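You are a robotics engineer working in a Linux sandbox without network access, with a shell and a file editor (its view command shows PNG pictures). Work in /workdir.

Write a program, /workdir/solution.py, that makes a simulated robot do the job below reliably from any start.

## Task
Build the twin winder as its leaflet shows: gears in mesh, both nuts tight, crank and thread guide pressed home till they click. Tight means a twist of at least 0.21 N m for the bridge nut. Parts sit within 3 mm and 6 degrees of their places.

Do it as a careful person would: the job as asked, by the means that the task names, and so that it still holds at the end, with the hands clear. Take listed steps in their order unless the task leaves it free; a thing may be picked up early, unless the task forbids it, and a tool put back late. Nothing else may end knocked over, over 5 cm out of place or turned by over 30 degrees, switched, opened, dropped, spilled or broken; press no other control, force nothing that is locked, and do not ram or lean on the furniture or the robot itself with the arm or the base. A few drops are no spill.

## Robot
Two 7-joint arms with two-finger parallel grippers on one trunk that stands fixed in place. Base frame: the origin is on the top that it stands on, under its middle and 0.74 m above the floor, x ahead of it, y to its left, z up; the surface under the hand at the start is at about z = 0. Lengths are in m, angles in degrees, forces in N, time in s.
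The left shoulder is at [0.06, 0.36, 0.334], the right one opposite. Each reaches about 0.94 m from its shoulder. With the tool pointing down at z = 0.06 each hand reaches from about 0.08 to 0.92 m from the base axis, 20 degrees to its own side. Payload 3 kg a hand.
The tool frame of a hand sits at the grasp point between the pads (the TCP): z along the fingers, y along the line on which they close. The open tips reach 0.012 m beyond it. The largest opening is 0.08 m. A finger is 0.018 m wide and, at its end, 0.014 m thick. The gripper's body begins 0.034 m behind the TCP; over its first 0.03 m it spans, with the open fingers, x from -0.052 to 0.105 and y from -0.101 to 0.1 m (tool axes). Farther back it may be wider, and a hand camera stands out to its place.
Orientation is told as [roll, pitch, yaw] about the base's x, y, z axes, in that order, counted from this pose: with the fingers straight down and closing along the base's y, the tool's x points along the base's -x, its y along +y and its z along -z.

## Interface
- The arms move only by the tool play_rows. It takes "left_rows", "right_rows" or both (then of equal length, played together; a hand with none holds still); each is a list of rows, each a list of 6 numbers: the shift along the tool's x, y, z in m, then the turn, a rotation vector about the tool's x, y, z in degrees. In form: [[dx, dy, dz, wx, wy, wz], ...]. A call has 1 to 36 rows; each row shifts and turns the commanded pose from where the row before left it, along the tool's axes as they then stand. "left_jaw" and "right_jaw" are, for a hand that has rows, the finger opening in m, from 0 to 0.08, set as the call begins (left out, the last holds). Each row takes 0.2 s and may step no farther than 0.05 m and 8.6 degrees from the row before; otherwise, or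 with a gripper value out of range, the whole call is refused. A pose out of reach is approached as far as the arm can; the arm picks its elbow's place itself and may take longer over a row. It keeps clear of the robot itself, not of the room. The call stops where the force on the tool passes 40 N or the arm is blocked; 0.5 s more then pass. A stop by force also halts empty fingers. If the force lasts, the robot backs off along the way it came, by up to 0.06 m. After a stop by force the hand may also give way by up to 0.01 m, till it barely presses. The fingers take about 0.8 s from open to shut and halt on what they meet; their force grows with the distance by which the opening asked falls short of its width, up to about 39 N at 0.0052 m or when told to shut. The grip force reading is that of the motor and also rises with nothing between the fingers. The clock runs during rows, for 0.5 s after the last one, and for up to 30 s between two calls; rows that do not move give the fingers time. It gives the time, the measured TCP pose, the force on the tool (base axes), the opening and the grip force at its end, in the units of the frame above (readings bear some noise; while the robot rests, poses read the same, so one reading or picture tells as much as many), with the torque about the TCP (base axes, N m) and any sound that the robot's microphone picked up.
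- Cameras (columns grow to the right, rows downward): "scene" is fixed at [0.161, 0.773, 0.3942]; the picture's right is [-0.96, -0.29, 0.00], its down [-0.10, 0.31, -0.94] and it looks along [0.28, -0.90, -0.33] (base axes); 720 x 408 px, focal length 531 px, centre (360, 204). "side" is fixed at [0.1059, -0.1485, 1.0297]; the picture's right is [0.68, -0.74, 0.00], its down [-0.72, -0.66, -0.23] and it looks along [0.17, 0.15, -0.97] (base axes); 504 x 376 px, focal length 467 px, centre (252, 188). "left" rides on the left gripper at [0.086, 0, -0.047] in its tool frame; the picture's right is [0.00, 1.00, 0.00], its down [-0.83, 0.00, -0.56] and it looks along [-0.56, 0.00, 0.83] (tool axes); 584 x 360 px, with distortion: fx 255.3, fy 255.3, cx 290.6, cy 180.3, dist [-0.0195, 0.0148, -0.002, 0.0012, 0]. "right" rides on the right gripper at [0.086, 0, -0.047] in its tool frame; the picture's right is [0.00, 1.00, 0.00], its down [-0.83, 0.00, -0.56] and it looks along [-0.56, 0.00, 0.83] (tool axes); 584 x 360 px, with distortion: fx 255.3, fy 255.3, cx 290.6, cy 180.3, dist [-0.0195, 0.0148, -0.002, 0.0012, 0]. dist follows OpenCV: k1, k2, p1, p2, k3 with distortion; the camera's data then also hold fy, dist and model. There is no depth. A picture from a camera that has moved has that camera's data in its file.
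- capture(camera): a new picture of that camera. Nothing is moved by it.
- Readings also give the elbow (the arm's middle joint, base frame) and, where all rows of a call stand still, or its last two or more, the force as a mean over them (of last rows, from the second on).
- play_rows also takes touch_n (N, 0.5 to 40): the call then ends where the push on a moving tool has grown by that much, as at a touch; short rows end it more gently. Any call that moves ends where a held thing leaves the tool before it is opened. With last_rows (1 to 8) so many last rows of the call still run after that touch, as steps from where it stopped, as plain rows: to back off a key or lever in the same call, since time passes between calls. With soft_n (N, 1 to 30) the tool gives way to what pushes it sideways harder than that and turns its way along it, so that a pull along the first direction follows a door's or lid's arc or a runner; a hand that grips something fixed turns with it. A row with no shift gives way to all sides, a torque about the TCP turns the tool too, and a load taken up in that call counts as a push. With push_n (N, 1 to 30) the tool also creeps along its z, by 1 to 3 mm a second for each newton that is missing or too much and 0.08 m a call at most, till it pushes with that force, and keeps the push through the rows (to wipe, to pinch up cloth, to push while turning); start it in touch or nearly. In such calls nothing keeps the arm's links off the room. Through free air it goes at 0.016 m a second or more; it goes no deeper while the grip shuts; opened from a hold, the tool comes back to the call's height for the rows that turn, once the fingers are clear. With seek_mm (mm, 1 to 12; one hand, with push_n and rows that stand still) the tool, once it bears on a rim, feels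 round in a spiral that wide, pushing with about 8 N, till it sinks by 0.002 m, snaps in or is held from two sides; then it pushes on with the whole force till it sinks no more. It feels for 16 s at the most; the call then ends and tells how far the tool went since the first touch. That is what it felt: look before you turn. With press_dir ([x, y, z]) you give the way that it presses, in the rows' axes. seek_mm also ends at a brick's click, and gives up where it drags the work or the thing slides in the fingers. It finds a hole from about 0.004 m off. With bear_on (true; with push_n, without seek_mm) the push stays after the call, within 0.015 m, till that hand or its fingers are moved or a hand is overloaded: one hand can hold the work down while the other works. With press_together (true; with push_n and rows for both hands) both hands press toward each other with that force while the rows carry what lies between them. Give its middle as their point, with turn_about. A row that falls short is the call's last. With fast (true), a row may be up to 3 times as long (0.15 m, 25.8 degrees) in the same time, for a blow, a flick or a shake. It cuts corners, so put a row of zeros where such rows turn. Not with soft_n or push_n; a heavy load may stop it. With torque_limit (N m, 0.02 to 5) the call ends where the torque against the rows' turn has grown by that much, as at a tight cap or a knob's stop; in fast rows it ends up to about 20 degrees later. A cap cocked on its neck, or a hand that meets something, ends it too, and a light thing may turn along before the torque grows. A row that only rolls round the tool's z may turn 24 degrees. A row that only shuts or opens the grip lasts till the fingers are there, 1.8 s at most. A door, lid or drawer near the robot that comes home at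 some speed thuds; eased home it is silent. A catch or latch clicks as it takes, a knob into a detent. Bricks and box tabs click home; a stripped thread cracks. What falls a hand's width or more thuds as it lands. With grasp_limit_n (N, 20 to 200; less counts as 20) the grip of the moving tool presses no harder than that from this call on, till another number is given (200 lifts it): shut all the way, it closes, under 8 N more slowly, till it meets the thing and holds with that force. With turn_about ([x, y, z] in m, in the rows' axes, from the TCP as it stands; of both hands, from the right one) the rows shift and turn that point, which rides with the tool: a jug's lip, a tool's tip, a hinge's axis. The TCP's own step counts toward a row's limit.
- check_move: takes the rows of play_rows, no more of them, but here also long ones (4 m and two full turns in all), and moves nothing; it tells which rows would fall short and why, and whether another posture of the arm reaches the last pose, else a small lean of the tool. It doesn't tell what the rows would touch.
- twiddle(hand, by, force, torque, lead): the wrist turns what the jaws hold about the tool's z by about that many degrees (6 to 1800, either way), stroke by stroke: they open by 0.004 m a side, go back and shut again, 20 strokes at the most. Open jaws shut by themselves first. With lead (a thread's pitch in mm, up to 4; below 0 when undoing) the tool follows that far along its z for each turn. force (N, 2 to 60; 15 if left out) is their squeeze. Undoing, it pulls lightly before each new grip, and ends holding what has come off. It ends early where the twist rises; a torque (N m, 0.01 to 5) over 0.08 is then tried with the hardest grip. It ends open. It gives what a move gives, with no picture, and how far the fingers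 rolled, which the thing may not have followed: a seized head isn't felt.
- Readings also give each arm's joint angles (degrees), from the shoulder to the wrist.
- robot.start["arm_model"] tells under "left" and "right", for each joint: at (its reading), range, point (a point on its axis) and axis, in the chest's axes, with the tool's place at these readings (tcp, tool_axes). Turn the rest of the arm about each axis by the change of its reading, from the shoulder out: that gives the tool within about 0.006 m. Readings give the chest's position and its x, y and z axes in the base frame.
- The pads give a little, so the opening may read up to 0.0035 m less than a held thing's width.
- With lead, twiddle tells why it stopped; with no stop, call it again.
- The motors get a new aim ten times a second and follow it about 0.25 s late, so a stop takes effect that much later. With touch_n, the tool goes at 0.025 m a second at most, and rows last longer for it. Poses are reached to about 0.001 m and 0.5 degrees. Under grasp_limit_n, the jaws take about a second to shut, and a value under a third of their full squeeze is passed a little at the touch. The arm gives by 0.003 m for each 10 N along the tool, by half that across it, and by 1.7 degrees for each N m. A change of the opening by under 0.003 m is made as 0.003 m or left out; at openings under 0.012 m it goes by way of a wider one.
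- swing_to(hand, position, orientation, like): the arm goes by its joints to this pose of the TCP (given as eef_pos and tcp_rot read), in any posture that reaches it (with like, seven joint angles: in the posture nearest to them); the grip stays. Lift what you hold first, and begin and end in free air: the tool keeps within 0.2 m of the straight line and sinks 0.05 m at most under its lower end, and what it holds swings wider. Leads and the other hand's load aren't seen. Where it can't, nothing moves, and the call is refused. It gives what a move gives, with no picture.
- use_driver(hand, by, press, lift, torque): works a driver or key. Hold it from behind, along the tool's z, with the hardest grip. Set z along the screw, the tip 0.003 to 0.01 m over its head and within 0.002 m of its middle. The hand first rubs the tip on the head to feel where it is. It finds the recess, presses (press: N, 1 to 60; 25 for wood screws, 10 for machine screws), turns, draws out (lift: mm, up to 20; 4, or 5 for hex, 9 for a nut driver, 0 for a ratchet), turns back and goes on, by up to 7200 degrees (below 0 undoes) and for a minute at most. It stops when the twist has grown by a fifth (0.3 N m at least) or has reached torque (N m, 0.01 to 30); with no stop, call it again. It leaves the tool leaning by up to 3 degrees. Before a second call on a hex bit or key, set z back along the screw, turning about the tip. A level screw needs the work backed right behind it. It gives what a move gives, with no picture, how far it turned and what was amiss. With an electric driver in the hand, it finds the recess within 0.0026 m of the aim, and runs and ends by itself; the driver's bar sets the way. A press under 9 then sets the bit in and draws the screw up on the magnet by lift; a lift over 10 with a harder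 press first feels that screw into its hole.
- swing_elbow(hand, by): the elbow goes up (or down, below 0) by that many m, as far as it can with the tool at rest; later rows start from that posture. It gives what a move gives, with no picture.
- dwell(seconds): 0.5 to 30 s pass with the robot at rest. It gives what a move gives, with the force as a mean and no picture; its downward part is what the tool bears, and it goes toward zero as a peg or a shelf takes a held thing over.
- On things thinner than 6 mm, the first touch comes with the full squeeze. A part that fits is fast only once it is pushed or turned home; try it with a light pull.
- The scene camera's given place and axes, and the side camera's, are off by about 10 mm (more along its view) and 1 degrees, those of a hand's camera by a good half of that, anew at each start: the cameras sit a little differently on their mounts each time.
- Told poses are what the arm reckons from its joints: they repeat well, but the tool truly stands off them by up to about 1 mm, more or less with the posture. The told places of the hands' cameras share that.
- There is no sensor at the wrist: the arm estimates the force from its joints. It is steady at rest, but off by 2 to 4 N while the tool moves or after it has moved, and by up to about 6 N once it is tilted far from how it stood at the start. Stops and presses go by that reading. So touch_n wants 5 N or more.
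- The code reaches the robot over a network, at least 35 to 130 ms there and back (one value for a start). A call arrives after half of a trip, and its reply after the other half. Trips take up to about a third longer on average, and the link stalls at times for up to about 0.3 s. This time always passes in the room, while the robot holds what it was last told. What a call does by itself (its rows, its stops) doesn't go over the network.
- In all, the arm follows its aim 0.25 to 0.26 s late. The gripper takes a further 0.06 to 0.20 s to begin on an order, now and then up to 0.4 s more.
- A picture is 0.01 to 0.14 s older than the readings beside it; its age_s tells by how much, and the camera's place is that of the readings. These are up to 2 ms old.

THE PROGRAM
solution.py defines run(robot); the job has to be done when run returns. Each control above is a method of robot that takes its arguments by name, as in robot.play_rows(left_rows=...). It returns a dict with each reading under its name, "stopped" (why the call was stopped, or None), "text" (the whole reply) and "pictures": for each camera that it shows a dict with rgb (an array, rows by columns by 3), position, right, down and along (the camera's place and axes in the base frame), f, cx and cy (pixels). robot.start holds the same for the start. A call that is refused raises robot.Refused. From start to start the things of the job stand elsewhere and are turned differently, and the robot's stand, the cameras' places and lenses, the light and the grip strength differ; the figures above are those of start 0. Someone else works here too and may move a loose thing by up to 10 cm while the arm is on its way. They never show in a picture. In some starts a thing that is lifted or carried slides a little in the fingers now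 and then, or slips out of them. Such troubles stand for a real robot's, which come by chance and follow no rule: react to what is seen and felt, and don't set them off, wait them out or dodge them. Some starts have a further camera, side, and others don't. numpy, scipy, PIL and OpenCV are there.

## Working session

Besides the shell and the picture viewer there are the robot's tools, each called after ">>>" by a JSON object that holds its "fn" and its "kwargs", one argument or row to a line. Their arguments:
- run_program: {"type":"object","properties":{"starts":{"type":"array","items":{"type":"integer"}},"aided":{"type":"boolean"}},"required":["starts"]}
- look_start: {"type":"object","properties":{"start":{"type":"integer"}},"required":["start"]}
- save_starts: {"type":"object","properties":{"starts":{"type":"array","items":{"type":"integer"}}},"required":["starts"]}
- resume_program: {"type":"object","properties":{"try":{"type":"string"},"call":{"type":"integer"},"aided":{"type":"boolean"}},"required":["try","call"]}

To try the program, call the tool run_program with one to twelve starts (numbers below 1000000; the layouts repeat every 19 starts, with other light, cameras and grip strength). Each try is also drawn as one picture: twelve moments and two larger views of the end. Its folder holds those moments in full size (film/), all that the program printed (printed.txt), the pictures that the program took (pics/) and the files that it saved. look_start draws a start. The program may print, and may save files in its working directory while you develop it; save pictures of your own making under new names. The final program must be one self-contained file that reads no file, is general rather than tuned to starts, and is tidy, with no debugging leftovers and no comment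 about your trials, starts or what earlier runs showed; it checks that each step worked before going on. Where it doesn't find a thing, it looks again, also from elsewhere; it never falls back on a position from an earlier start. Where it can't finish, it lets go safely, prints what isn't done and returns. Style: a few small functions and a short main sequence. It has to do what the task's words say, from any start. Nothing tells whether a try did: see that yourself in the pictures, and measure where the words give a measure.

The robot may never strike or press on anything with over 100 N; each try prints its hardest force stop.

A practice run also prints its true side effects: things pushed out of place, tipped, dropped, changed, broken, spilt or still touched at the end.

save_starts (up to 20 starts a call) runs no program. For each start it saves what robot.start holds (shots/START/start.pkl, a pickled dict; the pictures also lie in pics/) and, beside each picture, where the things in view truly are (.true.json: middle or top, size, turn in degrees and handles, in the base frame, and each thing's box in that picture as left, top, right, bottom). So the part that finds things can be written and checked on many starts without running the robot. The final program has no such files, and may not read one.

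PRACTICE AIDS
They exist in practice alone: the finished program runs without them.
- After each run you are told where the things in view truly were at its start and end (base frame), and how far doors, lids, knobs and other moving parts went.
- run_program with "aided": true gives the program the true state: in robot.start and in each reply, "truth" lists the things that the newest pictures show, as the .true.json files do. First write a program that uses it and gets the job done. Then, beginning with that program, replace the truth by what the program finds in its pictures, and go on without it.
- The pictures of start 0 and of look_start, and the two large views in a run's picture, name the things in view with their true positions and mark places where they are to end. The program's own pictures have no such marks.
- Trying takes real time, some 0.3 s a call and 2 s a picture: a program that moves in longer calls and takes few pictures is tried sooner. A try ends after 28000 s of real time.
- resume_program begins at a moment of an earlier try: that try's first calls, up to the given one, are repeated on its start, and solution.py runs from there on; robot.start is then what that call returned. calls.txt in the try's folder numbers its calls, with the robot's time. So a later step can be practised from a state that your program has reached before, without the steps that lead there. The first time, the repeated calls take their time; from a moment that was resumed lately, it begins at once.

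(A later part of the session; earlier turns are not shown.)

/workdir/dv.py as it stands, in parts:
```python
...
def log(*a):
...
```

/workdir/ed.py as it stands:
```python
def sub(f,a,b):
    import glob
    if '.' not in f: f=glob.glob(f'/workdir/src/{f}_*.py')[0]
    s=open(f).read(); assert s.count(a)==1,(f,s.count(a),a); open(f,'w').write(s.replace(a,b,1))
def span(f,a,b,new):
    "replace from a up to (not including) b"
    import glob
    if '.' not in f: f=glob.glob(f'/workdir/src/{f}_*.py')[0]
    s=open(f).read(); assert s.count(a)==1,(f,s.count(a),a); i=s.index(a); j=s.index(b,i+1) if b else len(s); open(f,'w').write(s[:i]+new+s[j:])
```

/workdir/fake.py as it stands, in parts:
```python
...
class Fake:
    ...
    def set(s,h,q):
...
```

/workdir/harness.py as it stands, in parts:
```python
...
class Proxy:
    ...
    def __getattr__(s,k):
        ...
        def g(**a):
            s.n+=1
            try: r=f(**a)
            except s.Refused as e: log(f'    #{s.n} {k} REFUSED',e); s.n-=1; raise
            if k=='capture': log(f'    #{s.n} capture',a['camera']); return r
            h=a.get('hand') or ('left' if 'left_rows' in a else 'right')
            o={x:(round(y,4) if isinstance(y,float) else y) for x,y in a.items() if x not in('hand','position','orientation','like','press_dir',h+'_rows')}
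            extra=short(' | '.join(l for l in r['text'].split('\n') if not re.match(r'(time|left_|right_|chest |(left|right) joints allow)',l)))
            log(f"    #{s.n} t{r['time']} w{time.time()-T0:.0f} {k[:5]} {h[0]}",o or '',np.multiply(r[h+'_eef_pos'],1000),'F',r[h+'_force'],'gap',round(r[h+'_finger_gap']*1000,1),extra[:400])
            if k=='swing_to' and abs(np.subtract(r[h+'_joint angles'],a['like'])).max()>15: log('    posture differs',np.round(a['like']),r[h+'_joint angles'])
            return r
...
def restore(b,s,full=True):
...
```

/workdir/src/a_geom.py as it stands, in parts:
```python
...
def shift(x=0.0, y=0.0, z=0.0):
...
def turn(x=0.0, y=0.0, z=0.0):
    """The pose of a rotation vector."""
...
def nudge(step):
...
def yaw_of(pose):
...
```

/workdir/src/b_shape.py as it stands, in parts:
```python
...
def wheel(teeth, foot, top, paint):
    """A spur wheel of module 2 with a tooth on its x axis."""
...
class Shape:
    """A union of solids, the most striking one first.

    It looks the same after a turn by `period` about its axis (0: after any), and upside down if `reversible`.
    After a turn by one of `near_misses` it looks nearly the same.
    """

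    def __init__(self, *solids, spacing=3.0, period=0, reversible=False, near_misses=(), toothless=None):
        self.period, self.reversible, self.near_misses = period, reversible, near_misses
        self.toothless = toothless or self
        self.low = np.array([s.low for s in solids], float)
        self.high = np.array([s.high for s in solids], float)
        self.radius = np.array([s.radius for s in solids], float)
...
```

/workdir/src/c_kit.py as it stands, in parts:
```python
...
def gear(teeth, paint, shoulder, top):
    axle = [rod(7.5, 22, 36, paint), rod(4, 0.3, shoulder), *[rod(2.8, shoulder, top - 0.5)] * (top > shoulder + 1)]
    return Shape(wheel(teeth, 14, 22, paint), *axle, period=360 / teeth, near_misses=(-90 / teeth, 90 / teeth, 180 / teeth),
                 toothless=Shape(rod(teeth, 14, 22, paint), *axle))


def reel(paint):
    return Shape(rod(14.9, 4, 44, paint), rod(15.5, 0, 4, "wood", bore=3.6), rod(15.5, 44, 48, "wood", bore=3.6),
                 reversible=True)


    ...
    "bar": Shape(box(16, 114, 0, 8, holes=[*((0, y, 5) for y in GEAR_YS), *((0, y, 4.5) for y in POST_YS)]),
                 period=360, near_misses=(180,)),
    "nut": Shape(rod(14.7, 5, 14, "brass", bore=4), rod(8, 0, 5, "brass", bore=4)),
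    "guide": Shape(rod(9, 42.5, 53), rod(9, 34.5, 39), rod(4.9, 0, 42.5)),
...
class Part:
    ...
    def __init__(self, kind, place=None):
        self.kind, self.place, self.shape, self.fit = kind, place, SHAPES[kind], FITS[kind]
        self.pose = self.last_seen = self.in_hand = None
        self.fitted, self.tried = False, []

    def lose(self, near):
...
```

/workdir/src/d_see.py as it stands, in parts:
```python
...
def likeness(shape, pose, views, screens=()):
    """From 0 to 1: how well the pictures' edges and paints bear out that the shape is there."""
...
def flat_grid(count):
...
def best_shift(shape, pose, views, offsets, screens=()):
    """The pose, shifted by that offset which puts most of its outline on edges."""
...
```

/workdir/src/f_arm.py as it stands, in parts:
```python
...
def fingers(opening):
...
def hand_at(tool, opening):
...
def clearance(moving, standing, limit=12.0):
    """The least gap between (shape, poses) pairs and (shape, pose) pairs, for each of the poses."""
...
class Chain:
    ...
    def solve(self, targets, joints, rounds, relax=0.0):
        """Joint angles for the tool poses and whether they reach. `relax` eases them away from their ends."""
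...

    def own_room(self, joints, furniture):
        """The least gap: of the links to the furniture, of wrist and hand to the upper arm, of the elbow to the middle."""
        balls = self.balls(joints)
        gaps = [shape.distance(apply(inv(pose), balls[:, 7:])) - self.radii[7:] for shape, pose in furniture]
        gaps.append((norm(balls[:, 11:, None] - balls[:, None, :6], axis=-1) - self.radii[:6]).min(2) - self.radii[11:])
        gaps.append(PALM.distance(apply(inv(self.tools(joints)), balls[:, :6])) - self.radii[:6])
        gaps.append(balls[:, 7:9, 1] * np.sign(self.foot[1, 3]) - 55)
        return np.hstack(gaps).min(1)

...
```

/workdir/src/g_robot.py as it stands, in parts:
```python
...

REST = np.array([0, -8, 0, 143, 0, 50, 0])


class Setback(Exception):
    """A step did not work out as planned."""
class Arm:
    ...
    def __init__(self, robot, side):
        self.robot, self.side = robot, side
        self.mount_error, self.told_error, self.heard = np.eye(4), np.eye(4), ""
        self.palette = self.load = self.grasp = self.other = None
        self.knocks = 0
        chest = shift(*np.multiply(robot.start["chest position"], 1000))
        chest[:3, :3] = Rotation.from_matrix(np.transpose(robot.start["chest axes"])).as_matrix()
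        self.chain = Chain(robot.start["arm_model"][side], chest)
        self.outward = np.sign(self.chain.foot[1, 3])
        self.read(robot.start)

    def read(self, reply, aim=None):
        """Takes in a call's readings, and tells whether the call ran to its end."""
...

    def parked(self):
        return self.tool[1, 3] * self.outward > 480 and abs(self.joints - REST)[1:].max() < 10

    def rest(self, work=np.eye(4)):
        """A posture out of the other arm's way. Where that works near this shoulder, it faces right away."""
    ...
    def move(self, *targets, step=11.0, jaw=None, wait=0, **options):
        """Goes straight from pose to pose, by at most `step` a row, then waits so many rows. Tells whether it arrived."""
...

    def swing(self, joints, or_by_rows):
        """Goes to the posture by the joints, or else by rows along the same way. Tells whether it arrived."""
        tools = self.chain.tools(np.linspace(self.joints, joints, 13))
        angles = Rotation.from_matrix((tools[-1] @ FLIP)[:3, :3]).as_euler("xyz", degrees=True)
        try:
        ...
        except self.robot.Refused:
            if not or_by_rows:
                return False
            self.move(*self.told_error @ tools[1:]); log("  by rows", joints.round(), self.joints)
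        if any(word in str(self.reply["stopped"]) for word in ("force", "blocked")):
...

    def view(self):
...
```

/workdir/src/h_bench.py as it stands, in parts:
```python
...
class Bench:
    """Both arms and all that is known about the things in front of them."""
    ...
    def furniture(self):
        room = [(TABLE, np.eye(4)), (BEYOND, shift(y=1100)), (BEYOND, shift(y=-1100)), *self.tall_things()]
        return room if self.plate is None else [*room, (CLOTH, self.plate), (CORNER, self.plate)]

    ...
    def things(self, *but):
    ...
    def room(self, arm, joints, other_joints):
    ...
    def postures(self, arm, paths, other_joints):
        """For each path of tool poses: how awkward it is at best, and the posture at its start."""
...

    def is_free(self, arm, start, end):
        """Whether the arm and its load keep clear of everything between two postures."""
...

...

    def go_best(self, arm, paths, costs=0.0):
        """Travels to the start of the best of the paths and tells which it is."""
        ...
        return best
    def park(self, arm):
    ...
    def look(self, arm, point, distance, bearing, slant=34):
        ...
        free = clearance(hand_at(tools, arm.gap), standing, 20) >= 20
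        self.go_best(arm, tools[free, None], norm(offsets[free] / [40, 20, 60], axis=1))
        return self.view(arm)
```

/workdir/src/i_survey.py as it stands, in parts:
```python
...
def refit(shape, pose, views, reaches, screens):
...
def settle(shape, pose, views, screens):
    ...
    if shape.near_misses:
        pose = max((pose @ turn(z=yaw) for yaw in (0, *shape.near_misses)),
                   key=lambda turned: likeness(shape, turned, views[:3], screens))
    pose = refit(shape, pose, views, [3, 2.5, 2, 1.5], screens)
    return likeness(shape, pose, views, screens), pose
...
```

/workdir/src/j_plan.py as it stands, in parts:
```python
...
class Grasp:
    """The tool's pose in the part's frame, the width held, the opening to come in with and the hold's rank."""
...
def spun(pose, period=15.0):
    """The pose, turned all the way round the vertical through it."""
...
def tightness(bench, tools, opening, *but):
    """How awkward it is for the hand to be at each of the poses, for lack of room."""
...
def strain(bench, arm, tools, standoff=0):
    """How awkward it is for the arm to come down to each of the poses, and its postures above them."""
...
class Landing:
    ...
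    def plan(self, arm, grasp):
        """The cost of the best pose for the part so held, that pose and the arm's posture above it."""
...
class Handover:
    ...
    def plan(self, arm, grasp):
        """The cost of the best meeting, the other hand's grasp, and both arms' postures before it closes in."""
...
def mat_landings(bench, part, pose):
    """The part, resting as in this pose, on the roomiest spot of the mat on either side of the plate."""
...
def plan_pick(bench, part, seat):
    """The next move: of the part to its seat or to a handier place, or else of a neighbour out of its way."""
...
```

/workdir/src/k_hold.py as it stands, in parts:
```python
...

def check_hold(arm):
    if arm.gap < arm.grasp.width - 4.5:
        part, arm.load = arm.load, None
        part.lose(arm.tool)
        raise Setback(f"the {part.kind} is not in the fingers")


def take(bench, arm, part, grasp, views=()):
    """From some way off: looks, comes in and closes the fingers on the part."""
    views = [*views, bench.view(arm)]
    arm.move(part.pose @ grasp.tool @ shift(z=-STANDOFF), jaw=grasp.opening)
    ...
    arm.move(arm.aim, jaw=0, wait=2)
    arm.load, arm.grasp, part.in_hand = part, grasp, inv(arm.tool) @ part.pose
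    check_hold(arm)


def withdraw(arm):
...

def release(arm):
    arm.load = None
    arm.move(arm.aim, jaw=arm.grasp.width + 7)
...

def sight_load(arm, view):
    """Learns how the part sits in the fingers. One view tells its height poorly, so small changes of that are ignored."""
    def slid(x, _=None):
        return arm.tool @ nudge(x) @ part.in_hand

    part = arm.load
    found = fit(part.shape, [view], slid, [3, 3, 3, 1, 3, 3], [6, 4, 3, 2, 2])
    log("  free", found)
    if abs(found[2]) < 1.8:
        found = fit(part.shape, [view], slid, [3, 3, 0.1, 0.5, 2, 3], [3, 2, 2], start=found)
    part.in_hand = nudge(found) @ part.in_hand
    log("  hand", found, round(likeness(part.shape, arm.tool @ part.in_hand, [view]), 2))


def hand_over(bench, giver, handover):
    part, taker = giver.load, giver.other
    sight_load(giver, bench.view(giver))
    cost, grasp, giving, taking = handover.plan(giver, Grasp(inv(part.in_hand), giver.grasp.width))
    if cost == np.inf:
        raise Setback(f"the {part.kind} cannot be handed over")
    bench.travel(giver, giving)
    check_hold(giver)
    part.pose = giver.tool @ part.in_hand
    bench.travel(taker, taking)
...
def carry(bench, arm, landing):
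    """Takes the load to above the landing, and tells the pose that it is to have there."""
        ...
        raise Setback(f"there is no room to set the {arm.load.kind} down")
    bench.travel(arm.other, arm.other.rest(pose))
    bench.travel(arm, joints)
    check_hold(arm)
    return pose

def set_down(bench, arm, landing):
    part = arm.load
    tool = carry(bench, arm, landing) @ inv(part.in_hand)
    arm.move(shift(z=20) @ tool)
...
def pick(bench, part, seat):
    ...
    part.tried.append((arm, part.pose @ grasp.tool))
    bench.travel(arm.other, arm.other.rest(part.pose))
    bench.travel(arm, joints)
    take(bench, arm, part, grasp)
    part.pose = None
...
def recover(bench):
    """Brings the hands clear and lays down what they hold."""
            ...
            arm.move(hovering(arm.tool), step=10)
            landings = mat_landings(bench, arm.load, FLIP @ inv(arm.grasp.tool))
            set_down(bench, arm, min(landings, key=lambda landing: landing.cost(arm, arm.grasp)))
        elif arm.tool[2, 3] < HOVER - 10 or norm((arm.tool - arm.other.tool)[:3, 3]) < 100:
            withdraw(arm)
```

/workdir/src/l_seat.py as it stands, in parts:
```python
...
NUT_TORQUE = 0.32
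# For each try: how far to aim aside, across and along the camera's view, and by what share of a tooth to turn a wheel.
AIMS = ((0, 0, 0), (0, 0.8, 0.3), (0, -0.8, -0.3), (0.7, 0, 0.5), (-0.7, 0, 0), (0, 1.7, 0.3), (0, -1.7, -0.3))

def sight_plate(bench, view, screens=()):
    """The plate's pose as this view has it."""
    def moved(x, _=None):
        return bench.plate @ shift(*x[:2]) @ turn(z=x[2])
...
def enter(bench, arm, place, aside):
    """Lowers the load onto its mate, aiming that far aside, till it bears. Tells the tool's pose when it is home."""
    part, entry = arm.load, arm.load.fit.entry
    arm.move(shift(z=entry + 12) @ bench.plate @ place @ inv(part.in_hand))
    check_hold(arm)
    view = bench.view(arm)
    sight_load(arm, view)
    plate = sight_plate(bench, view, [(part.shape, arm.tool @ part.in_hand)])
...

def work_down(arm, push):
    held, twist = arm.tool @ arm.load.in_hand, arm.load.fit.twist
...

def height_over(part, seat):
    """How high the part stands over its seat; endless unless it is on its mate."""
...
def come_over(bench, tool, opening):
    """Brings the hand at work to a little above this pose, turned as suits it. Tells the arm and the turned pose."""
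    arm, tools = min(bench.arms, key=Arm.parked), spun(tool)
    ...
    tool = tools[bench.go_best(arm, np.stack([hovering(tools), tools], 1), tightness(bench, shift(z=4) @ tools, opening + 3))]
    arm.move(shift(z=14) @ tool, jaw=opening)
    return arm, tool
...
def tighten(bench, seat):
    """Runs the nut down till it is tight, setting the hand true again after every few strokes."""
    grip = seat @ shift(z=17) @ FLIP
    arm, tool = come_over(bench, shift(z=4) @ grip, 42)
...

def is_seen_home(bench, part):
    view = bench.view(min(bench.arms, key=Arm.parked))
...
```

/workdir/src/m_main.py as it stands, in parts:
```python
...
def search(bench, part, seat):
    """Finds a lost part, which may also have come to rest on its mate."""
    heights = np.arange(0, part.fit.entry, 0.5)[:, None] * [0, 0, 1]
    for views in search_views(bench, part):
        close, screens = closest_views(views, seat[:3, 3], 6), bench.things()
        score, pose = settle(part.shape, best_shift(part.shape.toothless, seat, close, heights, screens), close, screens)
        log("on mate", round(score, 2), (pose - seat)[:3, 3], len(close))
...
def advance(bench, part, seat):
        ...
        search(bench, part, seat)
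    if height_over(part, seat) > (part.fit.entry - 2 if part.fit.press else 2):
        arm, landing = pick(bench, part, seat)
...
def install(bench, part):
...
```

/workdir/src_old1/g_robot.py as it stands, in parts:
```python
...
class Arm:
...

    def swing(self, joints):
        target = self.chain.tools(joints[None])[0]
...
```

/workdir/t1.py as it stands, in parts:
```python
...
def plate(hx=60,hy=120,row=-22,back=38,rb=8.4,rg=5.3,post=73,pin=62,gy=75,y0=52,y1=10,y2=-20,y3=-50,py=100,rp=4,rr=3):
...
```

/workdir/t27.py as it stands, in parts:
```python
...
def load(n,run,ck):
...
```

View /workdir/v/a.png

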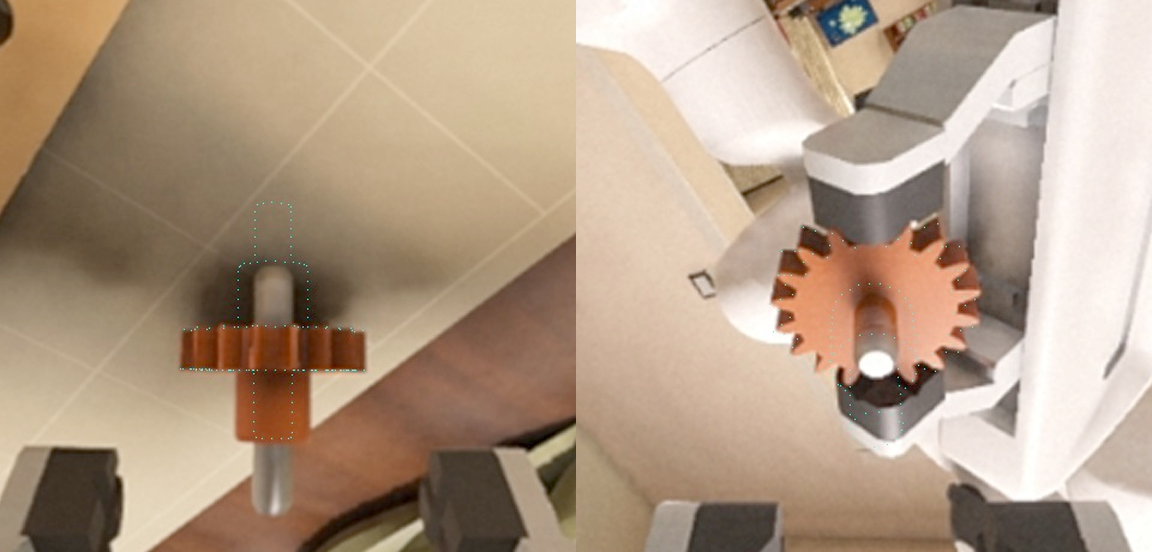

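```bash
cd /workdir && for s in 11 18 6; do ./lg $s 025 | grep -B1 "twidd" | head -12 | sed 's/{by[^}]*}//; s/{touch[^}]*}//; s/the fingers rolled/R/' | cut -c1-210; echo; done; cat runs/025_start6/printed.txt | tail -5 | cut -c1-300; ls runs/025_start6 | grep -v "^m\|^ck"
```

```text
 #430 t864.6 w1489 play_ l  [268.3 30.2 80.1] F [1.5, -0.4, 1.3] gap 42.5 
 #431 t901.6 w1632 twidd l  [267. 29.8 79.7] F [0.9, 0.5, 0.6] gap 67.7 | fingers rolled: 480.0 | strokes: 4
 #432 t905.8 w1637 play_ l  [265.9 29.8 79.3] F [-0.5, -0.1, 1.3] gap 41.8 left hand out of reach, approached as far as the arm can: row 14 (row 14: joint 7 at its end (1 is at the shoulder); short by 0.0 m and
 #433 t979.9 w1878 twidd l  [267.6 29.1 77.9] F [0.6, 0.2, 1.5] gap 0.0 | fingers rolled: 340.0 | strokes: 3 | stopped: the grip shut on nothing

 #247 t492.7 w974 play_ l  [318.7 -20.3 82.6] F [-2.2, -0.4, 1.2] gap 42.1 
 #248 t523.7 w1072 twidd l  [318.1 -20. 80.3] F [-2.6, 0.3, 0.4] gap 45.4 | fingers rolled: 480.0 | strokes: 4
 #249 t528.4 w1076 play_ l  [317.8 -19.2 82.7] F [-3.1, 0.3, 1.2] gap 42.5 
 #250 t559.1 w1190 twidd l  [317.5 -20.1 80.6] F [-0.7, 0.0, 1.7] gap 45.4 | fingers rolled: 480.0 | strokes: 4
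 #251 t563.8 w1194 play_ l  [317.5 -19.9 82.5] F [-1.5, 0.4, 1.3] gap 42.5 
 #252 t629.9 w1358 twidd l  [318.3 -19.5 77.3] F [-2.7, -0.4, 1.5] gap 0.0 | fingers rolled: 440.0 | strokes: 3 | stopped: the grip shut on nothing

 #307 t605.9 w1141 play_ l  [317.8 79.7 81.8] F [-0.8, -0.9, 1.0] gap 41.6 
 #308 t635.8 w1236 twidd l  [317.9 80.1 80.7] F [-1.1, -0.9, -0.9] gap 44.7 fingers rolled: 480.0 | strokes: 4
 #309 t640.6 w1239 play_ l  [317.7 79.7 82.8] F [0.6, -0.4, -1.4] gap 41.6 
 #310 t670.8 w1345 twidd l  [318.4 80.6 81.5] F [-0.7, -0.4, -2.0] gap 44.7 fingers rolled: 480.0 | strokes: 4
 #311 t675.6 w1350 play_ l  [318.8 81.1 81.2] F [0.1, -1.3, -0.4] gap 41.9 
 #312 t724.8 w1562 twidd l  [318.9 80.7 79. ] F [-1.9, -0.6, -1.6] gap 79.6 fingers rolled: 480.0 | strokes: 4
 #313 t729.4 w1566 play_ l  [317.6 79.9 81.4] F [-0.7, -1.2, 0.0] gap 41.6 
 #314 t759.9 w1690 twidd l  [317.3 78.7 79.6] F [0.1, -0.4, 0.1] gap 44.7 fingers rolled: 480.0 | strokes: 4
 #315 t764.7 w1693 play_ l  [317.6 80. 81.7] F [0.4, -0.8, 1.3] gap 41.9 
 #316 t790.5 w1801 twidd l  [317.4 79.4 80.6] F [-1.3, -2.7, -0.4] gap 44.7 fingers rolled: 253.0 | strokes: 4 | stopped: the twist at the wrist rose to the torque asked for
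--
 #338 t835.0 w1868 play_ l  [ 317.8 -120.1 81.6] F [0.7, 1.4, 0.8] gap 42.1 

Setback: the left arm found no way.
Setback: the right arm found no way.
Setback: the right arm found no way.
The winder is built.
calls.txt
film
film.png
log.txt
pics
printed.txt
solution.py
survey.pkl
```

```bash
cd /workdir && python3 - <<'E'
import re,glob
for d in sorted(glob.glob('runs/02[2-5]_start*')):
    L=[l for l in open(d+'/log.txt') if re.search(r'#\d+ t',l)]; o=[]
    for a,b in zip(L,L[1:]):
        if 'twidd' in b:
            V=lambda l:[float(x) for x in re.search(r'\[([^\]]*)\]',l)[1].split()]
            T=lambda l:float(re.search(r' t([\d.]+)',l)[1])
            o.append(f"y{V(a)[1]:.0f} z{V(a)[2]:.0f}>{V(b)[2]:.0f} {T(b)-T(a):.0f}s g{float(re.search(r'gap ([0-9.]+)',b)[1]):.0f}")
    if o: print(d[5:],'|'.join(o))
E
```

```text
022_start18 y-20 z88>85 64s g45|y-20 z85>82 61s g45|y-20 z82>80 33s g45|y-220 z88>92 67s g45|y-220 z92>96 44s g0|y-219 z84>80 63s g45|y-220 z80>80 14s g45
022_start2 y80 z89>86 64s g45|y81 z86>83 63s g45|y81 z83>83 62s g45|y81 z83>83 42s g45|y-119 z88>85 66s g44|y-120 z85>82 63s g45|y-119 z82>81 37s g44
025_start1 y30 z82>81 31s g44|y30 z83>81 31s g44|y31 z83>81 31s g45|y31 z81>80 30s g45|y30 z82>82 32s g44|y30 z82>83 33s g46|y30 z81>82 34s g46|y30 z81>83 35s g46|y31 z82>83 47s g46|y30 z81>82 31s g46|y-170 z82>80 31s g46|y-170 z82>80 31s g46|y-170 z82>81 31s g46|y-170 z81>79 31s g46|y-170 z81>82 32s g46|y-170 z82>82 52s g45|y-170 z82>82 29s g44
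025_start11 y30 z80>80 37s g68|y30 z79>78 74s g0
025_start16 y30 z81>82 31s g46|y31 z82>80 31s g45|y30 z82>80 30s g45|y30 z83>81 31s g45|y30 z81>80 36s g45|y-170 z81>80 31s g46|y-170 z82>80 30s g45|y-170 z82>80 30s g45|y-170 z83>81 30s g45|y-170 z81>82 33s g44|y-170 z82>83 37s g46
025_start18 y-20 z83>80 31s g45|y-19 z83>81 31s g45|y-20 z82>77 66s g0
025_start3 y80 z81>79 31s g46|y80 z82>79 31s g46|y81 z82>80 32s g46|y81 z81>80 31s g46|y81 z82>83 40s g46|y-120 z81>79 32s g45|y-119 z81>79 32s g45|y-120 z81>79 30s g44|y-121 z81>79 31s g45|y-121 z81>82 33s g44|y-121 z81>81 14s g46
025_start4 y80 z81>79 42s g46|y81 z82>79 32s g45|y81 z82>80 31s g45|y81 z82>82 31s g45|y81 z82>81 44s g44|y-119 z81>79 31s g45|y-119 z82>80 31s g45|y-119 z82>80 31s g45|y-120 z80>79 32s g45|y-119 z81>79 27s g45
025_start6 y80 z82>81 30s g45|y80 z83>82 30s g45|y81 z81>79 49s g80|y80 z81>80 30s g45|y80 z82>81 26s g45|y-120 z82>80 31s g45|y-121 z82>80 30s g45|y-120 z82>80 30s g45|y-121 z82>81 30s g45|y-121 z81>80 25s g44
```

```bash
cd /workdir && ./lg 1 025 | grep "twidd" | sed 's/{by[^}]*}//' | cut -c1-200; grep twid runs/025_start1/calls.txt | head -3 | cut -c1-300
```

```text
 #305 t658.7 w1413 twidd l  [267.2 30.4 80.6] F [0.8, 1.6, 0.0] gap 44.5 fingers rolled: 480.0 | strokes: 4
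 #307 t694.3 w1564 twidd l  [267.4 30.3 80.6] F [1.4, 1.4, -0.2] gap 44.5 fingers rolled: 480.0 | strokes: 4
 #309 t730.2 w1696 twidd l  [267.3 30.2 80.9] F [0.1, 1.4, 0.8] gap 44.9 fingers rolled: 480.0 | strokes: 4
 #311 t764.9 w1845 twidd l  [267.3 30.3 79.7] F [0.7, 2.5, -0.9] gap 44.9 fingers rolled: 480.0 | strokes: 4
 #313 t802.2 w2006 twidd l  [266.8 30.8 81.7] F [0.7, 0.8, 0.6] gap 44.5 fingers rolled: 480.0 | strokes: 4
 #315 t839.5 w2161 twidd l  [267.7 30.4 83.2] F [0.9, 0.8, 0.3] gap 45.6 fingers rolled: 480.0 | strokes: 4
 #317 t877.6 w2315 twidd l  [267.3 30.4 81.7] F [0.1, 1.3, 0.1] gap 45.6 fingers rolled: 480.0 | strokes: 4
 #319 t917.6 w2492 twidd l  [267.5 30.5 82.8] F [-0.3, 0.6, -0.1] gap 45.6 fingers rolled: 480.0 | strokes: 4
 #321 t969.3 w2730 twidd l  [265.8 31.4 83.1] F [-1.3, 0.3, 0.6] gap 45.6 fingers rolled: 480.0 | strokes: 6
 #323 t1005.2 w2864 twidd l  [267.1 30.9 82.1] F [0.4, 0.3, -1.2] gap 45.6 fingers rolled: 287.0 | strokes: 4 | stopped: the twist at the wrist rose to the torque asked for
 #347 t1080.8 w3063 twidd l  [ 267.4 -169.4 79.7] F [1.0, 1.2, 0.8] gap 45.6 fingers rolled: 480.0 | strokes: 4
 #349 t1116.4 w3211 twidd l  [ 267.6 -169.1 79.9] F [0.9, 0.2, 0.8] gap 45.6 fingers rolled: 480.0 | strokes: 4
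 #351 t1152.4 w3358 twidd l  [ 267.2 -169.2 81.4] F [0.1, 1.3, -0.1] gap 45.6 fingers rolled: 480.0 | strokes: 4
 #353 t1188.4 w3497 twidd l  [ 267.4 -169.3 79.1] F [0.4, 2.4, -1.2] gap 45.6 fingers rolled: 480.0 | strokes: 4
 #355 t1225.4 w3648 twidd l  [ 267.5 -169.4 81.5] F [-0.1, 1.4, -1.2] gap 45.6 fingers rolled: 480.0 | strokes: 5
 #357 t1279.4 w3837 twidd l  [ 267.3 -169.2 82.1] F [0.6, 1.5, 0.9] gap 45.2 fingers rolled: 480.0 | strokes: 5
 #359 t1314.4 w3970 twidd l  [ 267.4 -169.1 81.7] F [-1.0, 1.2, 0.8] gap 44.5 fingers rolled: 265.0 | strokes: 4 | stopped: the twist at the wrist rose to the torque asked for
305 658.7 s twiddle
307 694.3 s twiddle
309 730.2 s twiddle
```

```bash
cd /workdir && cat > t30.py <<'E'
import re,glob,sys,numpy as np
V=lambda l:np.array(re.search(r'\[([^\]]*)\]',l)[1].split(),float)
for d in sorted(glob.glob(f'runs/{sys.argv[1]}_start*')):
    L=[l for l in open(d+'/log.txt') if ' capture ' not in l]; ep=None; eps=[]
    for l in L:
        if l.startswith('plan'): ep=dict(kind=l[5:l.index('[')].split()[-1][:4],mode=re.search(r'\] \d+ (\w+)',l)[1],sl=re.search(r'slant \d+ (\d+)',l)[1],arm=re.search(r'left|right',l)[0][0],t=[]); eps.append(ep)
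        if not ep: continue
        if l.startswith('  free'): f=V(l)
        if l.startswith('  hand'): h=V(l); lk=float(l.split()[-1])
        if l.startswith('  want'): ep['t'].append(dict(f=f,h=h,lk=lk,w=V(l),hs=[]))
        if l.startswith('  height'): ep['t'][-1]['hs'].append(float(l.split()[1]))
    o=[]
    for e in eps:
        if e['t'] and e['mode']=='seat':
            t=e['t'][0]; n=len(e['t']); A=[0,.8,-.8,0,0,1.7,-1.7][n-1]
            if n>1 or abs(t['h'][0])>.9 or abs(t['h'][2])>1: o.append(f"{e['kind']}{e['arm']} f{t['f'][0]:.1f},{t['f'][2]:.1f} h{t['h'][0]:.1f},{t['h'][2]:.1f} "+(f"n{n} sum{sum(x['h'][0] for x in e['t']):.1f} a{A}" if n>1 else 'ok'))
    print(d[9:],'; '.join(o))
E
python t30.py 025
```

```text
start0 gearr f-0.1,-0.9 h-1.5,-0.0 ok; gearr f-0.6,-0.3 h-0.9,-0.0 n7 sum-0.7 a-1.7
start1 bushr f-0.0,0.9 h1.3,0.0 n3 sum-0.1 a-0.8; spacl f-0.1,0.2 h0.4,-0.0 n2 sum0.2 a0.8; spacl f-0.7,-0.2 h-1.1,-0.0 ok; nutl f-0.8,-0.2 h-1.1,-0.0 ok; bobbl f0.1,-0.9 h-1.4,-0.0 ok; bobbl f-0.2,-0.6 h-1.2,-0.0 ok
start11 bushr f0.7,1.0 h1.8,0.0 n2 sum1.9 a0.8; gearr f-0.2,-0.7 h-0.9,-0.0 ok; barl f0.3,-0.3 h-0.2,-0.0 n3 sum-1.0 a-0.8; nutl f-0.4,0.2 h-0.1,0.0 n3 sum-0.4 a-0.8
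start16 bushl f-0.0,-0.0 h-0.1,-0.0 n3 sum-0.7 a-0.8; bushl f-0.4,0.4 h-0.3,0.0 n3 sum-0.3 a-0.8; gearr f-0.7,-1.0 h-1.9,-0.0 ok; bobbl f-0.3,-1.0 h-1.6,-0.0 ok; bobbl f-0.3,-0.8 h-1.2,-0.0 ok
start17 bushr f-1.1,0.2 h-1.0,-0.0 n7 sum-1.1 a-1.7; gearl f0.2,-0.8 h-1.1,-0.0 ok
start18 bushl f-0.4,-0.4 h-0.9,-0.0 n3 sum-1.4 a-0.8; bushr f-0.1,0.3 h0.1,0.0 n3 sum0.4 a-0.8
start3 bushr f-1.0,-0.1 h-1.1,-0.0 ok; gearr f-0.6,-0.7 h-1.5,-0.0 n3 sum-1.0 a-0.8; gearr f-1.5,-0.3 h-2.1,-0.0 n7 sum0.9 a-1.7; gearr f-0.9,0.2 h-0.8,0.0 n2 sum-0.3 a0.8; nutl f-1.3,0.1 h-1.2,0.0 n2 sum-0.9 a0.8; bobbl f-1.1,0.3 h-0.6,0.0 n3 sum-0.8 a-0.8
start4 gearr f-0.5,-0.8 h-1.1,-0.0 ok; spacl f-0.9,-0.2 h-1.2,-0.0 ok; guidl f-0.8,-0.2 h-1.1,-0.0 ok
start5 bushl f-0.1,-0.9 h-1.6,-0.0 n4 sum0.2 a0; gearl f-0.7,-0.4 h-1.2,-0.0 ok; spacl f-0.8,0.1 h-0.7,-0.0 n3 sum-0.5 a-0.8
start6 bushr f-0.2,0.3 h-0.4,0.0 n4 sum-0.7 a0; gearr f-0.2,-0.8 h-1.1,-0.0 ok
```

```bash
cd /workdir && rm -rf src_old3 && cp -r src src_old3 && cat > /tmp/e1.py <<'E'
from ed import *
import glob,re
# in_hand belongs to the arm
sub('c',"self.pose = self.last_seen = self.in_hand = None","self.pose = self.last_seen = None")
sub('g',"self.palette = self.load = self.grasp = self.other = None","self.palette = self.load = self.in_hand = self.grasp = self.other = None")
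# near misses are poses
sub('b',"    After a turn by one of `near_misses` it looks nearly the same.","    In the poses `near_misses` it looks nearly the same.")
span('c',"    return Shape(wheel(teeth","\n\ndef reel",'''    near_misses = [*(turn(z=angle / teeth) for angle in (-90, 90, 180)), shift(z=36) @ FLIP]
    return Shape(wheel(teeth, 14, 22, paint), *axle, period=360 / teeth, near_misses=near_misses,
                 toothless=Shape(rod(teeth, 14, 22, paint), *axle))
''')
sub('c',"near_misses=(180,))","near_misses=[turn(z=180)])")
sub('c','''rod(8, 0, 5, "brass", bore=4)),''','''rod(8, 0, 5, "brass", bore=4), near_misses=[shift(z=19) @ FLIP]),''')
span('i',"        pose = max((pose @ turn(z=yaw)","    pose = refit(shape, pose, views, [3",'''        pose = max(pose @ [np.eye(4), *shape.near_misses], key=lambda other: likeness(shape, other, views[:3], screens))
''')
# travel
sub('f',"    def own_room(self",'''    def stages(self, start, end):
        """Postures on the way between two, so close together that the tool goes nearly straight from one to the next."""
        way = self.tools(np.linspace(start, end, 13))[:, :3, 3]
        bulge = way - np.linspace(way[0], way[-1], 13)
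        return np.linspace(start, end, 2 + int(max(norm(bulge, axis=1).max() / 140, -bulge[:, 2].min() / 35) ** 0.5))[1:]

    def own_room(self''')
sub('g',"    def swing(self, joints, or_by_rows):","    def swing(self, joints):")
sub('g','''            if not or_by_rows:
                return False
''','')
sub('g','''    def parked(self):''','''    def turned(self, angle):
        """The tool's pose after a turn about the load's axis."""
        return self.tool @ self.in_hand @ turn(z=angle) @ inv(self.in_hand)

    def parked(self):''')
sub('g',"REST = np.array([0, -8, 0, 143, 0, 50, 0])\n","""REST = np.array([0, -8, 0, 143, 0, 50, 0])
# Bends of shoulder, elbow and wrist that hold the hand high over the table.
RAISED = ((-14, 129, 65), (12, 103, 65), (-30, 148, 55), (-25, 105, 75))
""")
sub('h',"(BEYOND, shift(y=1100)), (BEYOND, shift(y=-1100))","(BEYOND, shift(y=1150)), (BEYOND, shift(y=-1150))")
span('h',"    def is_free(self","    def go_best",'''    def gaps(self, arm, joints):
        """How much room the arm and its load have to spare in each of the postures."""
        tools = arm.chain.tools(joints)
        moving = hand_at(tools, arm.gap) + ([(arm.load.shape, tools @ arm.in_hand)] if arm.load else [])
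        standing = self.furniture() + self.things(arm.load) + hand_at(arm.other.tool, arm.other.gap)
        return np.minimum(self.room(arm, joints, arm.other.joints), clearance(moving, standing) - 5)

    def routes(self, arm, goal):
        """The free ways to a posture, straight or by raised ones, the shortest first."""
        @functools.cache
        def is_free(start, end):
            count = 10 + int(abs(stops[end] - stops[start]).max() / 5)
            gaps = self.gaps(arm, np.linspace(stops[start], stops[end], count, endpoint=False))
            return (gaps > np.minimum(0, gaps[0] - 2 + np.arange(count))).all()

        halfway = (arm.joints + goal) / 2
        raised = np.array([[joints[0] + joints[2], lean, 0, elbow, 0, wrist, joints[6]] for lean, elbow, wrist in RAISED
                           for joints in (halfway, goal, arm.joints, halfway * (np.arange(7) == 6))])
        stops = np.vstack([arm.joints, raised[self.gaps(arm, raised) > 3], goal])
        routes = [[0, *by, -1] for count in range(3) for by in itertools.permutations(range(1, len(stops) - 1), count)]
        for route in sorted(routes, key=lambda route: (norm(np.diff(stops[route], axis=0), axis=1) + 50).sum()):
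            if all(is_free(*leg) for leg in sorted(itertools.pairwise(route), key=min)):
                yield np.vstack([arm.chain.stages(*leg) for leg in itertools.pairwise(stops[route])])

    def travel(self, arm, joints):
        for attempt in (1, 2, 4):
            routes = list(itertools.islice(self.routes(arm, joints), attempt))
            if abs(joints - arm.joints).max() < 1 or routes and all(map(arm.swing, routes[-1])):
                return
            log("NOWAY", arm.side, len(routes), arm.joints.round(), joints.round(), arm.other.joints.round())
        raise Setback(f"the {arm.side} arm found no way")

    def send(self, arm, joints, work):
        """Clears the other arm away from the place of work and brings this one to the posture."""
        self.travel(arm.other, arm.other.rest(work))
        self.travel(arm, joints)

''')
span('h',"    def go_best","    def park",'')
sub('h','''        self.go_best(arm, tools[free, None], norm(offsets[free] / [40, 20, 60], axis=1))
''','''        costs, joints = self.postures(arm, tools[:, None], arm.other.joints)
        costs = np.where(free, costs + norm(offsets / [40, 20, 60], axis=1), np.inf)
        if costs.min() == np.inf:
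            raise Setback(f"the {arm.side} arm cannot look there")
        self.travel(arm, joints[costs.argmin()])
''')
# holding
span('k',"def check_hold","def take",'''def check_hold(arm):
    part = arm.load
    if arm.gap < 2.5:
        arm.load = None
        part.lose(arm.tool)
    if arm.gap < arm.grasp.width - 4.5:
        raise Setback(f"the {part.kind} has slipped")


''')
sub('k','''    arm.load, arm.grasp, part.in_hand = part, grasp, inv(arm.tool) @ part.pose
    check_hold(arm)
''','''    if not -4.5 < arm.gap - grasp.width < 4.5:
        arm.move(arm.aim, jaw=grasp.opening, wait=2)
        part.lose(tool)
        raise Setback(f"the fingers did not close on the {part.kind}")
    arm.load, arm.grasp, arm.in_hand = part, grasp, inv(arm.tool) @ part.pose
''')
span('k',"def sight_load","def hand_over",'''def sight_load(arm, view):
    """Learns how the part sits in the fingers. One view tells its height poorly, so small changes of that are ignored."""
    def slid(x, _=None):
        return arm.tool @ nudge(x) @ arm.in_hand

    def sunk(depth):
        start = np.r_[-depth * arm.tool[2, :3], 0, 0, 0]
        x = start + fit(shape, [view], lambda x, _: slid(start + x), [3, 3, 3, 1, 3, 3], [6, 4, 3, 2, 2])
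        return likeness(shape, slid(x), [view]) - 0.05 * (depth > 0), x

    shape = arm.load.shape
    keep(arm, view)
    _, found = max(map(sunk, (0, 3, 6)), key=first)
    log("  free", found)
    if abs(found[2]) < 1.8:
        found = fit(shape, [view], slid, [3, 3, 0.1, 0.5, 2, 3], [3, 2, 2], start=found)
    arm.in_hand = nudge(found) @ arm.in_hand
    log("  hand", found, round(likeness(shape, arm.tool @ arm.in_hand, [view]), 2))


''')
sub('k',"Grasp(inv(part.in_hand)","Grasp(inv(giver.in_hand)")
sub('k',"giver.tool @ part.in_hand","giver.tool @ giver.in_hand")
sub('k','''    bench.travel(arm.other, arm.other.rest(pose))
    bench.travel(arm, joints)
    check_hold(arm)
''','''    bench.send(arm, joints, pose)
''')
span('k',"    tool = carry(bench, arm, landing) @","    release(arm)\n    recognise",'''    tool = carry(bench, arm, landing) @ inv(arm.in_hand)
    arm.move(shift(z=45) @ tool)
    arm.move(shift(z=-5) @ tool, step=3, touch_n=5)
    if (arm.tool - tool)[2, 3] > 25:
        raise Setback(f"the {part.kind} did not get down to the mat")
    part.lose(arm.tool)
''')
sub('k','''    bench.travel(arm.other, arm.other.rest(part.pose))
    bench.travel(arm, joints)
''','''    bench.send(arm, joints, part.pose)
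''')
span('k',"            landings = mat_landings(bench, arm.load","        elif arm.tool",'''            upright, as_held = (min(mat_landings(bench, arm.load, pose), key=lambda landing: landing.cost(arm, arm.grasp))
                                for pose in (np.eye(4), FLIP @ inv(arm.grasp.tool)))
            set_down(bench, arm, upright if upright.cost(arm, arm.grasp) < np.inf else as_held)
''')
# seating
span('l',"# For each try","\n\ndef sight_plate",'''# Where to aim in one try after another: across the hand camera's view and along it, where it judges less well.
AIMS = np.array(sorted(flat_grid(3)[:, :2], key=lambda aim: norm(aim * [1.9, 1])))[:15] * [0.7, 0.85] - [0, 0.3]
''')
span('l',"def work_down","def height_over",'''def work_down(arm, home):
    """Twists the load under a push till it is home. A wheel that stands on its neighbour's teeth is turned first."""
    way = arm.load.fit
    for teeth in (0.3, -0.6, 0.85, -0.4):
        if "gear" in arm.load.kind and 5 < (arm.tool - home)[2, 3] < 10:
            turned = arm.turned(teeth * arm.load.shape.period)
            arm.move(shift(z=2) @ arm.tool, shift(z=2) @ turned, step=2.5)
            arm.move(shift(z=-12) @ turned, step=2.5, touch_n=6); log("  height", round((arm.tool - home)[2, 3], 1))
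    for push in sorted({min(8, way.push), way.push}):
        if push and 1 + 2 * way.clicks < (arm.tool - home)[2, 3] < way.entry - 1.5:
            arm.move(*(arm.turned(way.twist * side) for side in (1, -1, 1, -1, 0)), step=2, wait=3, push_n=push)
            log("  height", round((arm.tool - home)[2, 3], 1))


def insert(bench, arm, landing):
    """Puts the load in; what is pressed later need only be started."""
    part, seat = arm.load, carry(bench, arm, landing)
    for aside in AIMS:
        home = enter(bench, arm, inv(bench.plate) @ seat, aside)
        work_down(arm, home)
        check_hold(arm)
        *off, height = (arm.tool - home)[:3, 3]
        if norm(off) > 3.5:
            break
        if height < (part.fit.entry - 2 if part.fit.press else 2.5):
            part.pose = shift(z=max(0, height)) @ seat @ turn(z=yaw_of(inv(seat) @ arm.tool @ arm.in_hand))
            return
    raise Setback(f"the {part.kind} does not go in")


''')
sub('l','''    arm.move(shift(z=entry + 12) @ bench.plate @ place @ inv(part.in_hand))
''','''    check_hold(arm)
    arm.move(shift(z=entry + 12) @ bench.plate @ place @ inv(part.in_hand), wait=1)
''')
f='src/l_seat.py'; s=open(f).read().replace('part.in_hand','arm.in_hand'); open(f,'w').write(s)
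span('l','    """Brings the hand at work',"    arm.move(shift(z=14)",'''    """Brings a hand to a little above this pose, turned as suits it. Tells the arm and the turned pose."""
    tools = spun(tool)
    cramped = tightness(bench, shift(z=4) @ tools, opening + 3)
    cost, arm, tool, joints = min(((cost + effort + 2 * arm.parked(), arm, tool, joints) for arm in bench.arms
                                   for cost, tool, effort, joints in zip(cramped, tools, *strain(bench, arm, tools))), key=first)
    if cost == np.inf:
        raise Setback("neither hand gets over the place")
    bench.send(arm, joints, tool)
''')
span('l',"    grip = seat @ shift(z=17)","def is_seen_home",'''    arm, tool = come_over(bench, seat @ shift(z=21) @ FLIP, 42)
    for _ in range(14):
        arm.move(tool @ turn(z=yaw_of(inv(tool) @ arm.tool)), step=3, touch_n=9, jaw=42)
        arm.read(arm.robot.twiddle(hand=arm.side, by=480, force=22, lead=1.25, torque=NUT_TORQUE))
        if tight := "torque asked" in str(arm.reply["stopped"]):
            break
    withdraw(arm)
    return tight


''')
span('l',"def is_seen_home",None,'''def on_mate(part, seat, views, screens):
    """The likeliest pose of the part on the way up from its seat."""
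    return best_shift(part.shape, seat, views, np.arange(0, part.fit.entry, 0.5)[:, None] * [0, 0, 1], screens)


def is_seen_home(bench, part):
    views, screens = [bench.view(min(bench.arms, key=Arm.parked))], bench.things(part)
    pose = on_mate(part, part.pose, views, screens)
    log("  seated", round(likeness(part.shape, pose, views, screens), 2), (pose - part.pose)[2, 3])
    return (pose - part.pose)[2, 3] < 4.5 and likeness(part.shape, pose, views, screens) > 0.3
''')
sub('m','''    heights = np.arange(0, part.fit.entry, 0.5)[:, None] * [0, 0, 1]
''','')
sub('m',"best_shift(part.shape.toothless, seat, close, heights, screens)","on_mate(part, seat, close, screens)")
sub('m',"if part.fit.press else 2):","if part.fit.press else 2.5):")
open('dv.py','a').write('''def keep(arm,v):
    pickle.dump(dict(jpg=cv2.imencode('.png',v.rgb)[1],lens=v.lens,pose=v.pose,tool=arm.tool,in_hand=arm.in_hand,kind=arm.load.kind,gap=arm.gap,side=arm.side),open(f'sl_{arm.robot.n}.pkl','wb'))
''')
sub('harness.py',"'gap',round(r[h+'_finger_gap']*1000,1),extra[:400])","'gap',round(r[h+'_finger_gap']*1000,1),extra[:400],*([r[h+'_joint angles'][6]] if k=='twiddle' else []))")
E
PYTHONPATH=. python /tmp/e1.py; grep -n "in_hand" src/*.py | grep -v "arm.in_hand\|giver.in_hand\|self.in_hand"; cat > t31.py <<'E'
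from t27 import *
import sys
# travel between random planned postures
rng=np.random.default_rng(0); bad=0; n=0; legs=[]; t0=time.time()
for s in (5,17,18,3,11,1):
  for ck in sorted(int(re.search(r'ck_(\d+)',f)[1]) for f in glob.glob(f'runs/025_start{s}/ck_*.pkl'))[::3]:
    b=load(s,'025',ck); b.robot.verbose=False
    for a in b.arms: a.told_error=np.eye(4); b.robot.set(a.side,a.joints)
    for p in [p for p in b.parts if not p.fitted and p.pose is not None][:3]:
      try:
        with contextlib.redirect_stdout(None): part,arm,g,j,goal=plan_pick(b,p,b.plate@p.place)
        n+=1; b.send(arm,j,part.pose)
        if isinstance(goal,Handover):
            c,g2,gi,ta=goal.plan(arm,g); b.travel(arm,gi); b.travel(arm.other,ta); b.park(arm.other)
        else:
            c,pose,j=goal.plan(arm,g); b.send(arm,j,pose)
      except Setback as e: print(s,ck,p.kind,e); bad+=1
print(n,bad,time.time()-t0)
E
export OMP_NUM_THREADS=1 OPENBLAS_NUM_THREADS=1; python t31.py 2>&1 | tail -20
```

```text
78 0 119.91131067276001
```

```bash
cd /workdir && cat > smoke.py <<'E'
"kinematic dry run: catches crashes and planning dead ends"
from t27 import *
import dv,sys,traceback
class F(fake.Fake):
    n=0
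    def play_rows(s,touch_n=None,push_n=None,press_dir=None,**k):
        h='left' if 'left_rows' in k else 'right'; arm=[a for a in s.b.arms if a.side==h][0]
        q=np.array([s.r[h+'_joint angles']],float); T=s.C[h].tools(q)[0]; stop=None
        for r in k[h+'_rows']:
            assert norm(r[:3])<=.05 and norm(r[3:])<=8.6
            T=T@nudge([*np.multiply(r[:3],1000),*r[3:]]); q,ok=s.C[h].solve(T[None],q,4)
        if touch_n and touch_n!=9: T=shift(z=4 if touch_n==6 else 5)@T; q,ok=s.C[h].solve(T[None],q,5); stop='touch'
        r=s.set(h,q[0]); r['stopped']=stop; r['heard']='snap'
        if h+'_jaw' in k:
            r[h+'_finger_gap']=k[h+'_jaw']
            f=sys._getframe(2)
            if f.f_code.co_name=='take' and not k[h+'_jaw']: r[h+'_finger_gap']=f.f_locals['grasp'].width/1000
        return r
    def swing_to(s,**k): r=super().swing_to(**k); r['stopped']=None; s.n+=1; return r
    def twiddle(s,**k): return {**s.r,'stopped':'torque asked'}
def quiet(f):
    def g(*a):
        with contextlib.redirect_stdout(None): return f(*a)
    return g
dv.fit=lambda shape,views,model,spread,reaches,screens=(),start=0.:(model(np.zeros(len(spread)),views[0]),np.zeros(len(spread)))[1]
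dv.likeness=lambda *a:.8
dv.best_shift=lambda shape,pose,*a:pose
dv.shot=dv.keep=dv.checkpoint=lambda *a:None
dv.log=lambda *a:print(*a) if a[0] in('NOWAY',) or a[0]=='plan' and (a[4]!='seat' or a[6]>9) else None
_sd=dv.set_down
def sd(b,arm,l):
    p=arm.load; pose=l.plan(arm,arm.grasp)[1]; _sd(b,arm,l); p.pose=pose
dv.set_down=sd; dv.recognise=lambda *a:None
def go(n):
    b=Bench(F(n%19)); b.robot.b=b; b.robot.verbose=False; restore(b,pickle.load(open(f'cache/survey{n}.pkl','rb')),False)
    for a in b.arms: a.told_error=np.eye(4); a.read(a.reply)
    for a in b.arms: b.park(a)
    print('##',n)
    for p in b.parts:
        if p.pose is None: print('missing',p.kind); p.pose=b.plate@p.place; p.fitted=True; continue
        try: install(b,p)
        except Setback as e: print('STOP',e); break
    recover(b); print(b.robot.n,'swings')
    return b
if __name__=='__main__':
  for n in sys.argv[1:]: go(int(n))
E
export OMP_NUM_THREADS=1 OPENBLAS_NUM_THREADS=1; time python smoke.py 0 5 17 2>&1 | tail -30 | cut -c1-170
```

```text
## 0
Setback: the bush is not home.
Traceback (most recent call last):
  File "/workdir/smoke.py", line 46, in <module>
    for n in sys.argv[1:]: go(int(n))
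                           ~~^^^^^^^^
  File "/workdir/smoke.py", line 41, in go
    try: install(b,p)
         ~~~~~~~^^^^^
  File "<string>", line 1589, in install
  File "<string>", line 1567, in advance
  File "<string>", line 1545, in search
  File "<string>", line 935, in settle
  File "<string>", line 927, in refit
  File "/workdir/smoke.py", line 25, in <lambda>
    dv.fit=lambda shape,views,model,spread,reaches,screens=(),start=0.:(model(np.zeros(len(spread)),views[0]),np.zeros(len(spread)))[1]
                                                                                                    ~~~~~^^^
IndexError: list index out of range
real	0m3.175s
user	0m2.969s
sys	0m0.207s
```

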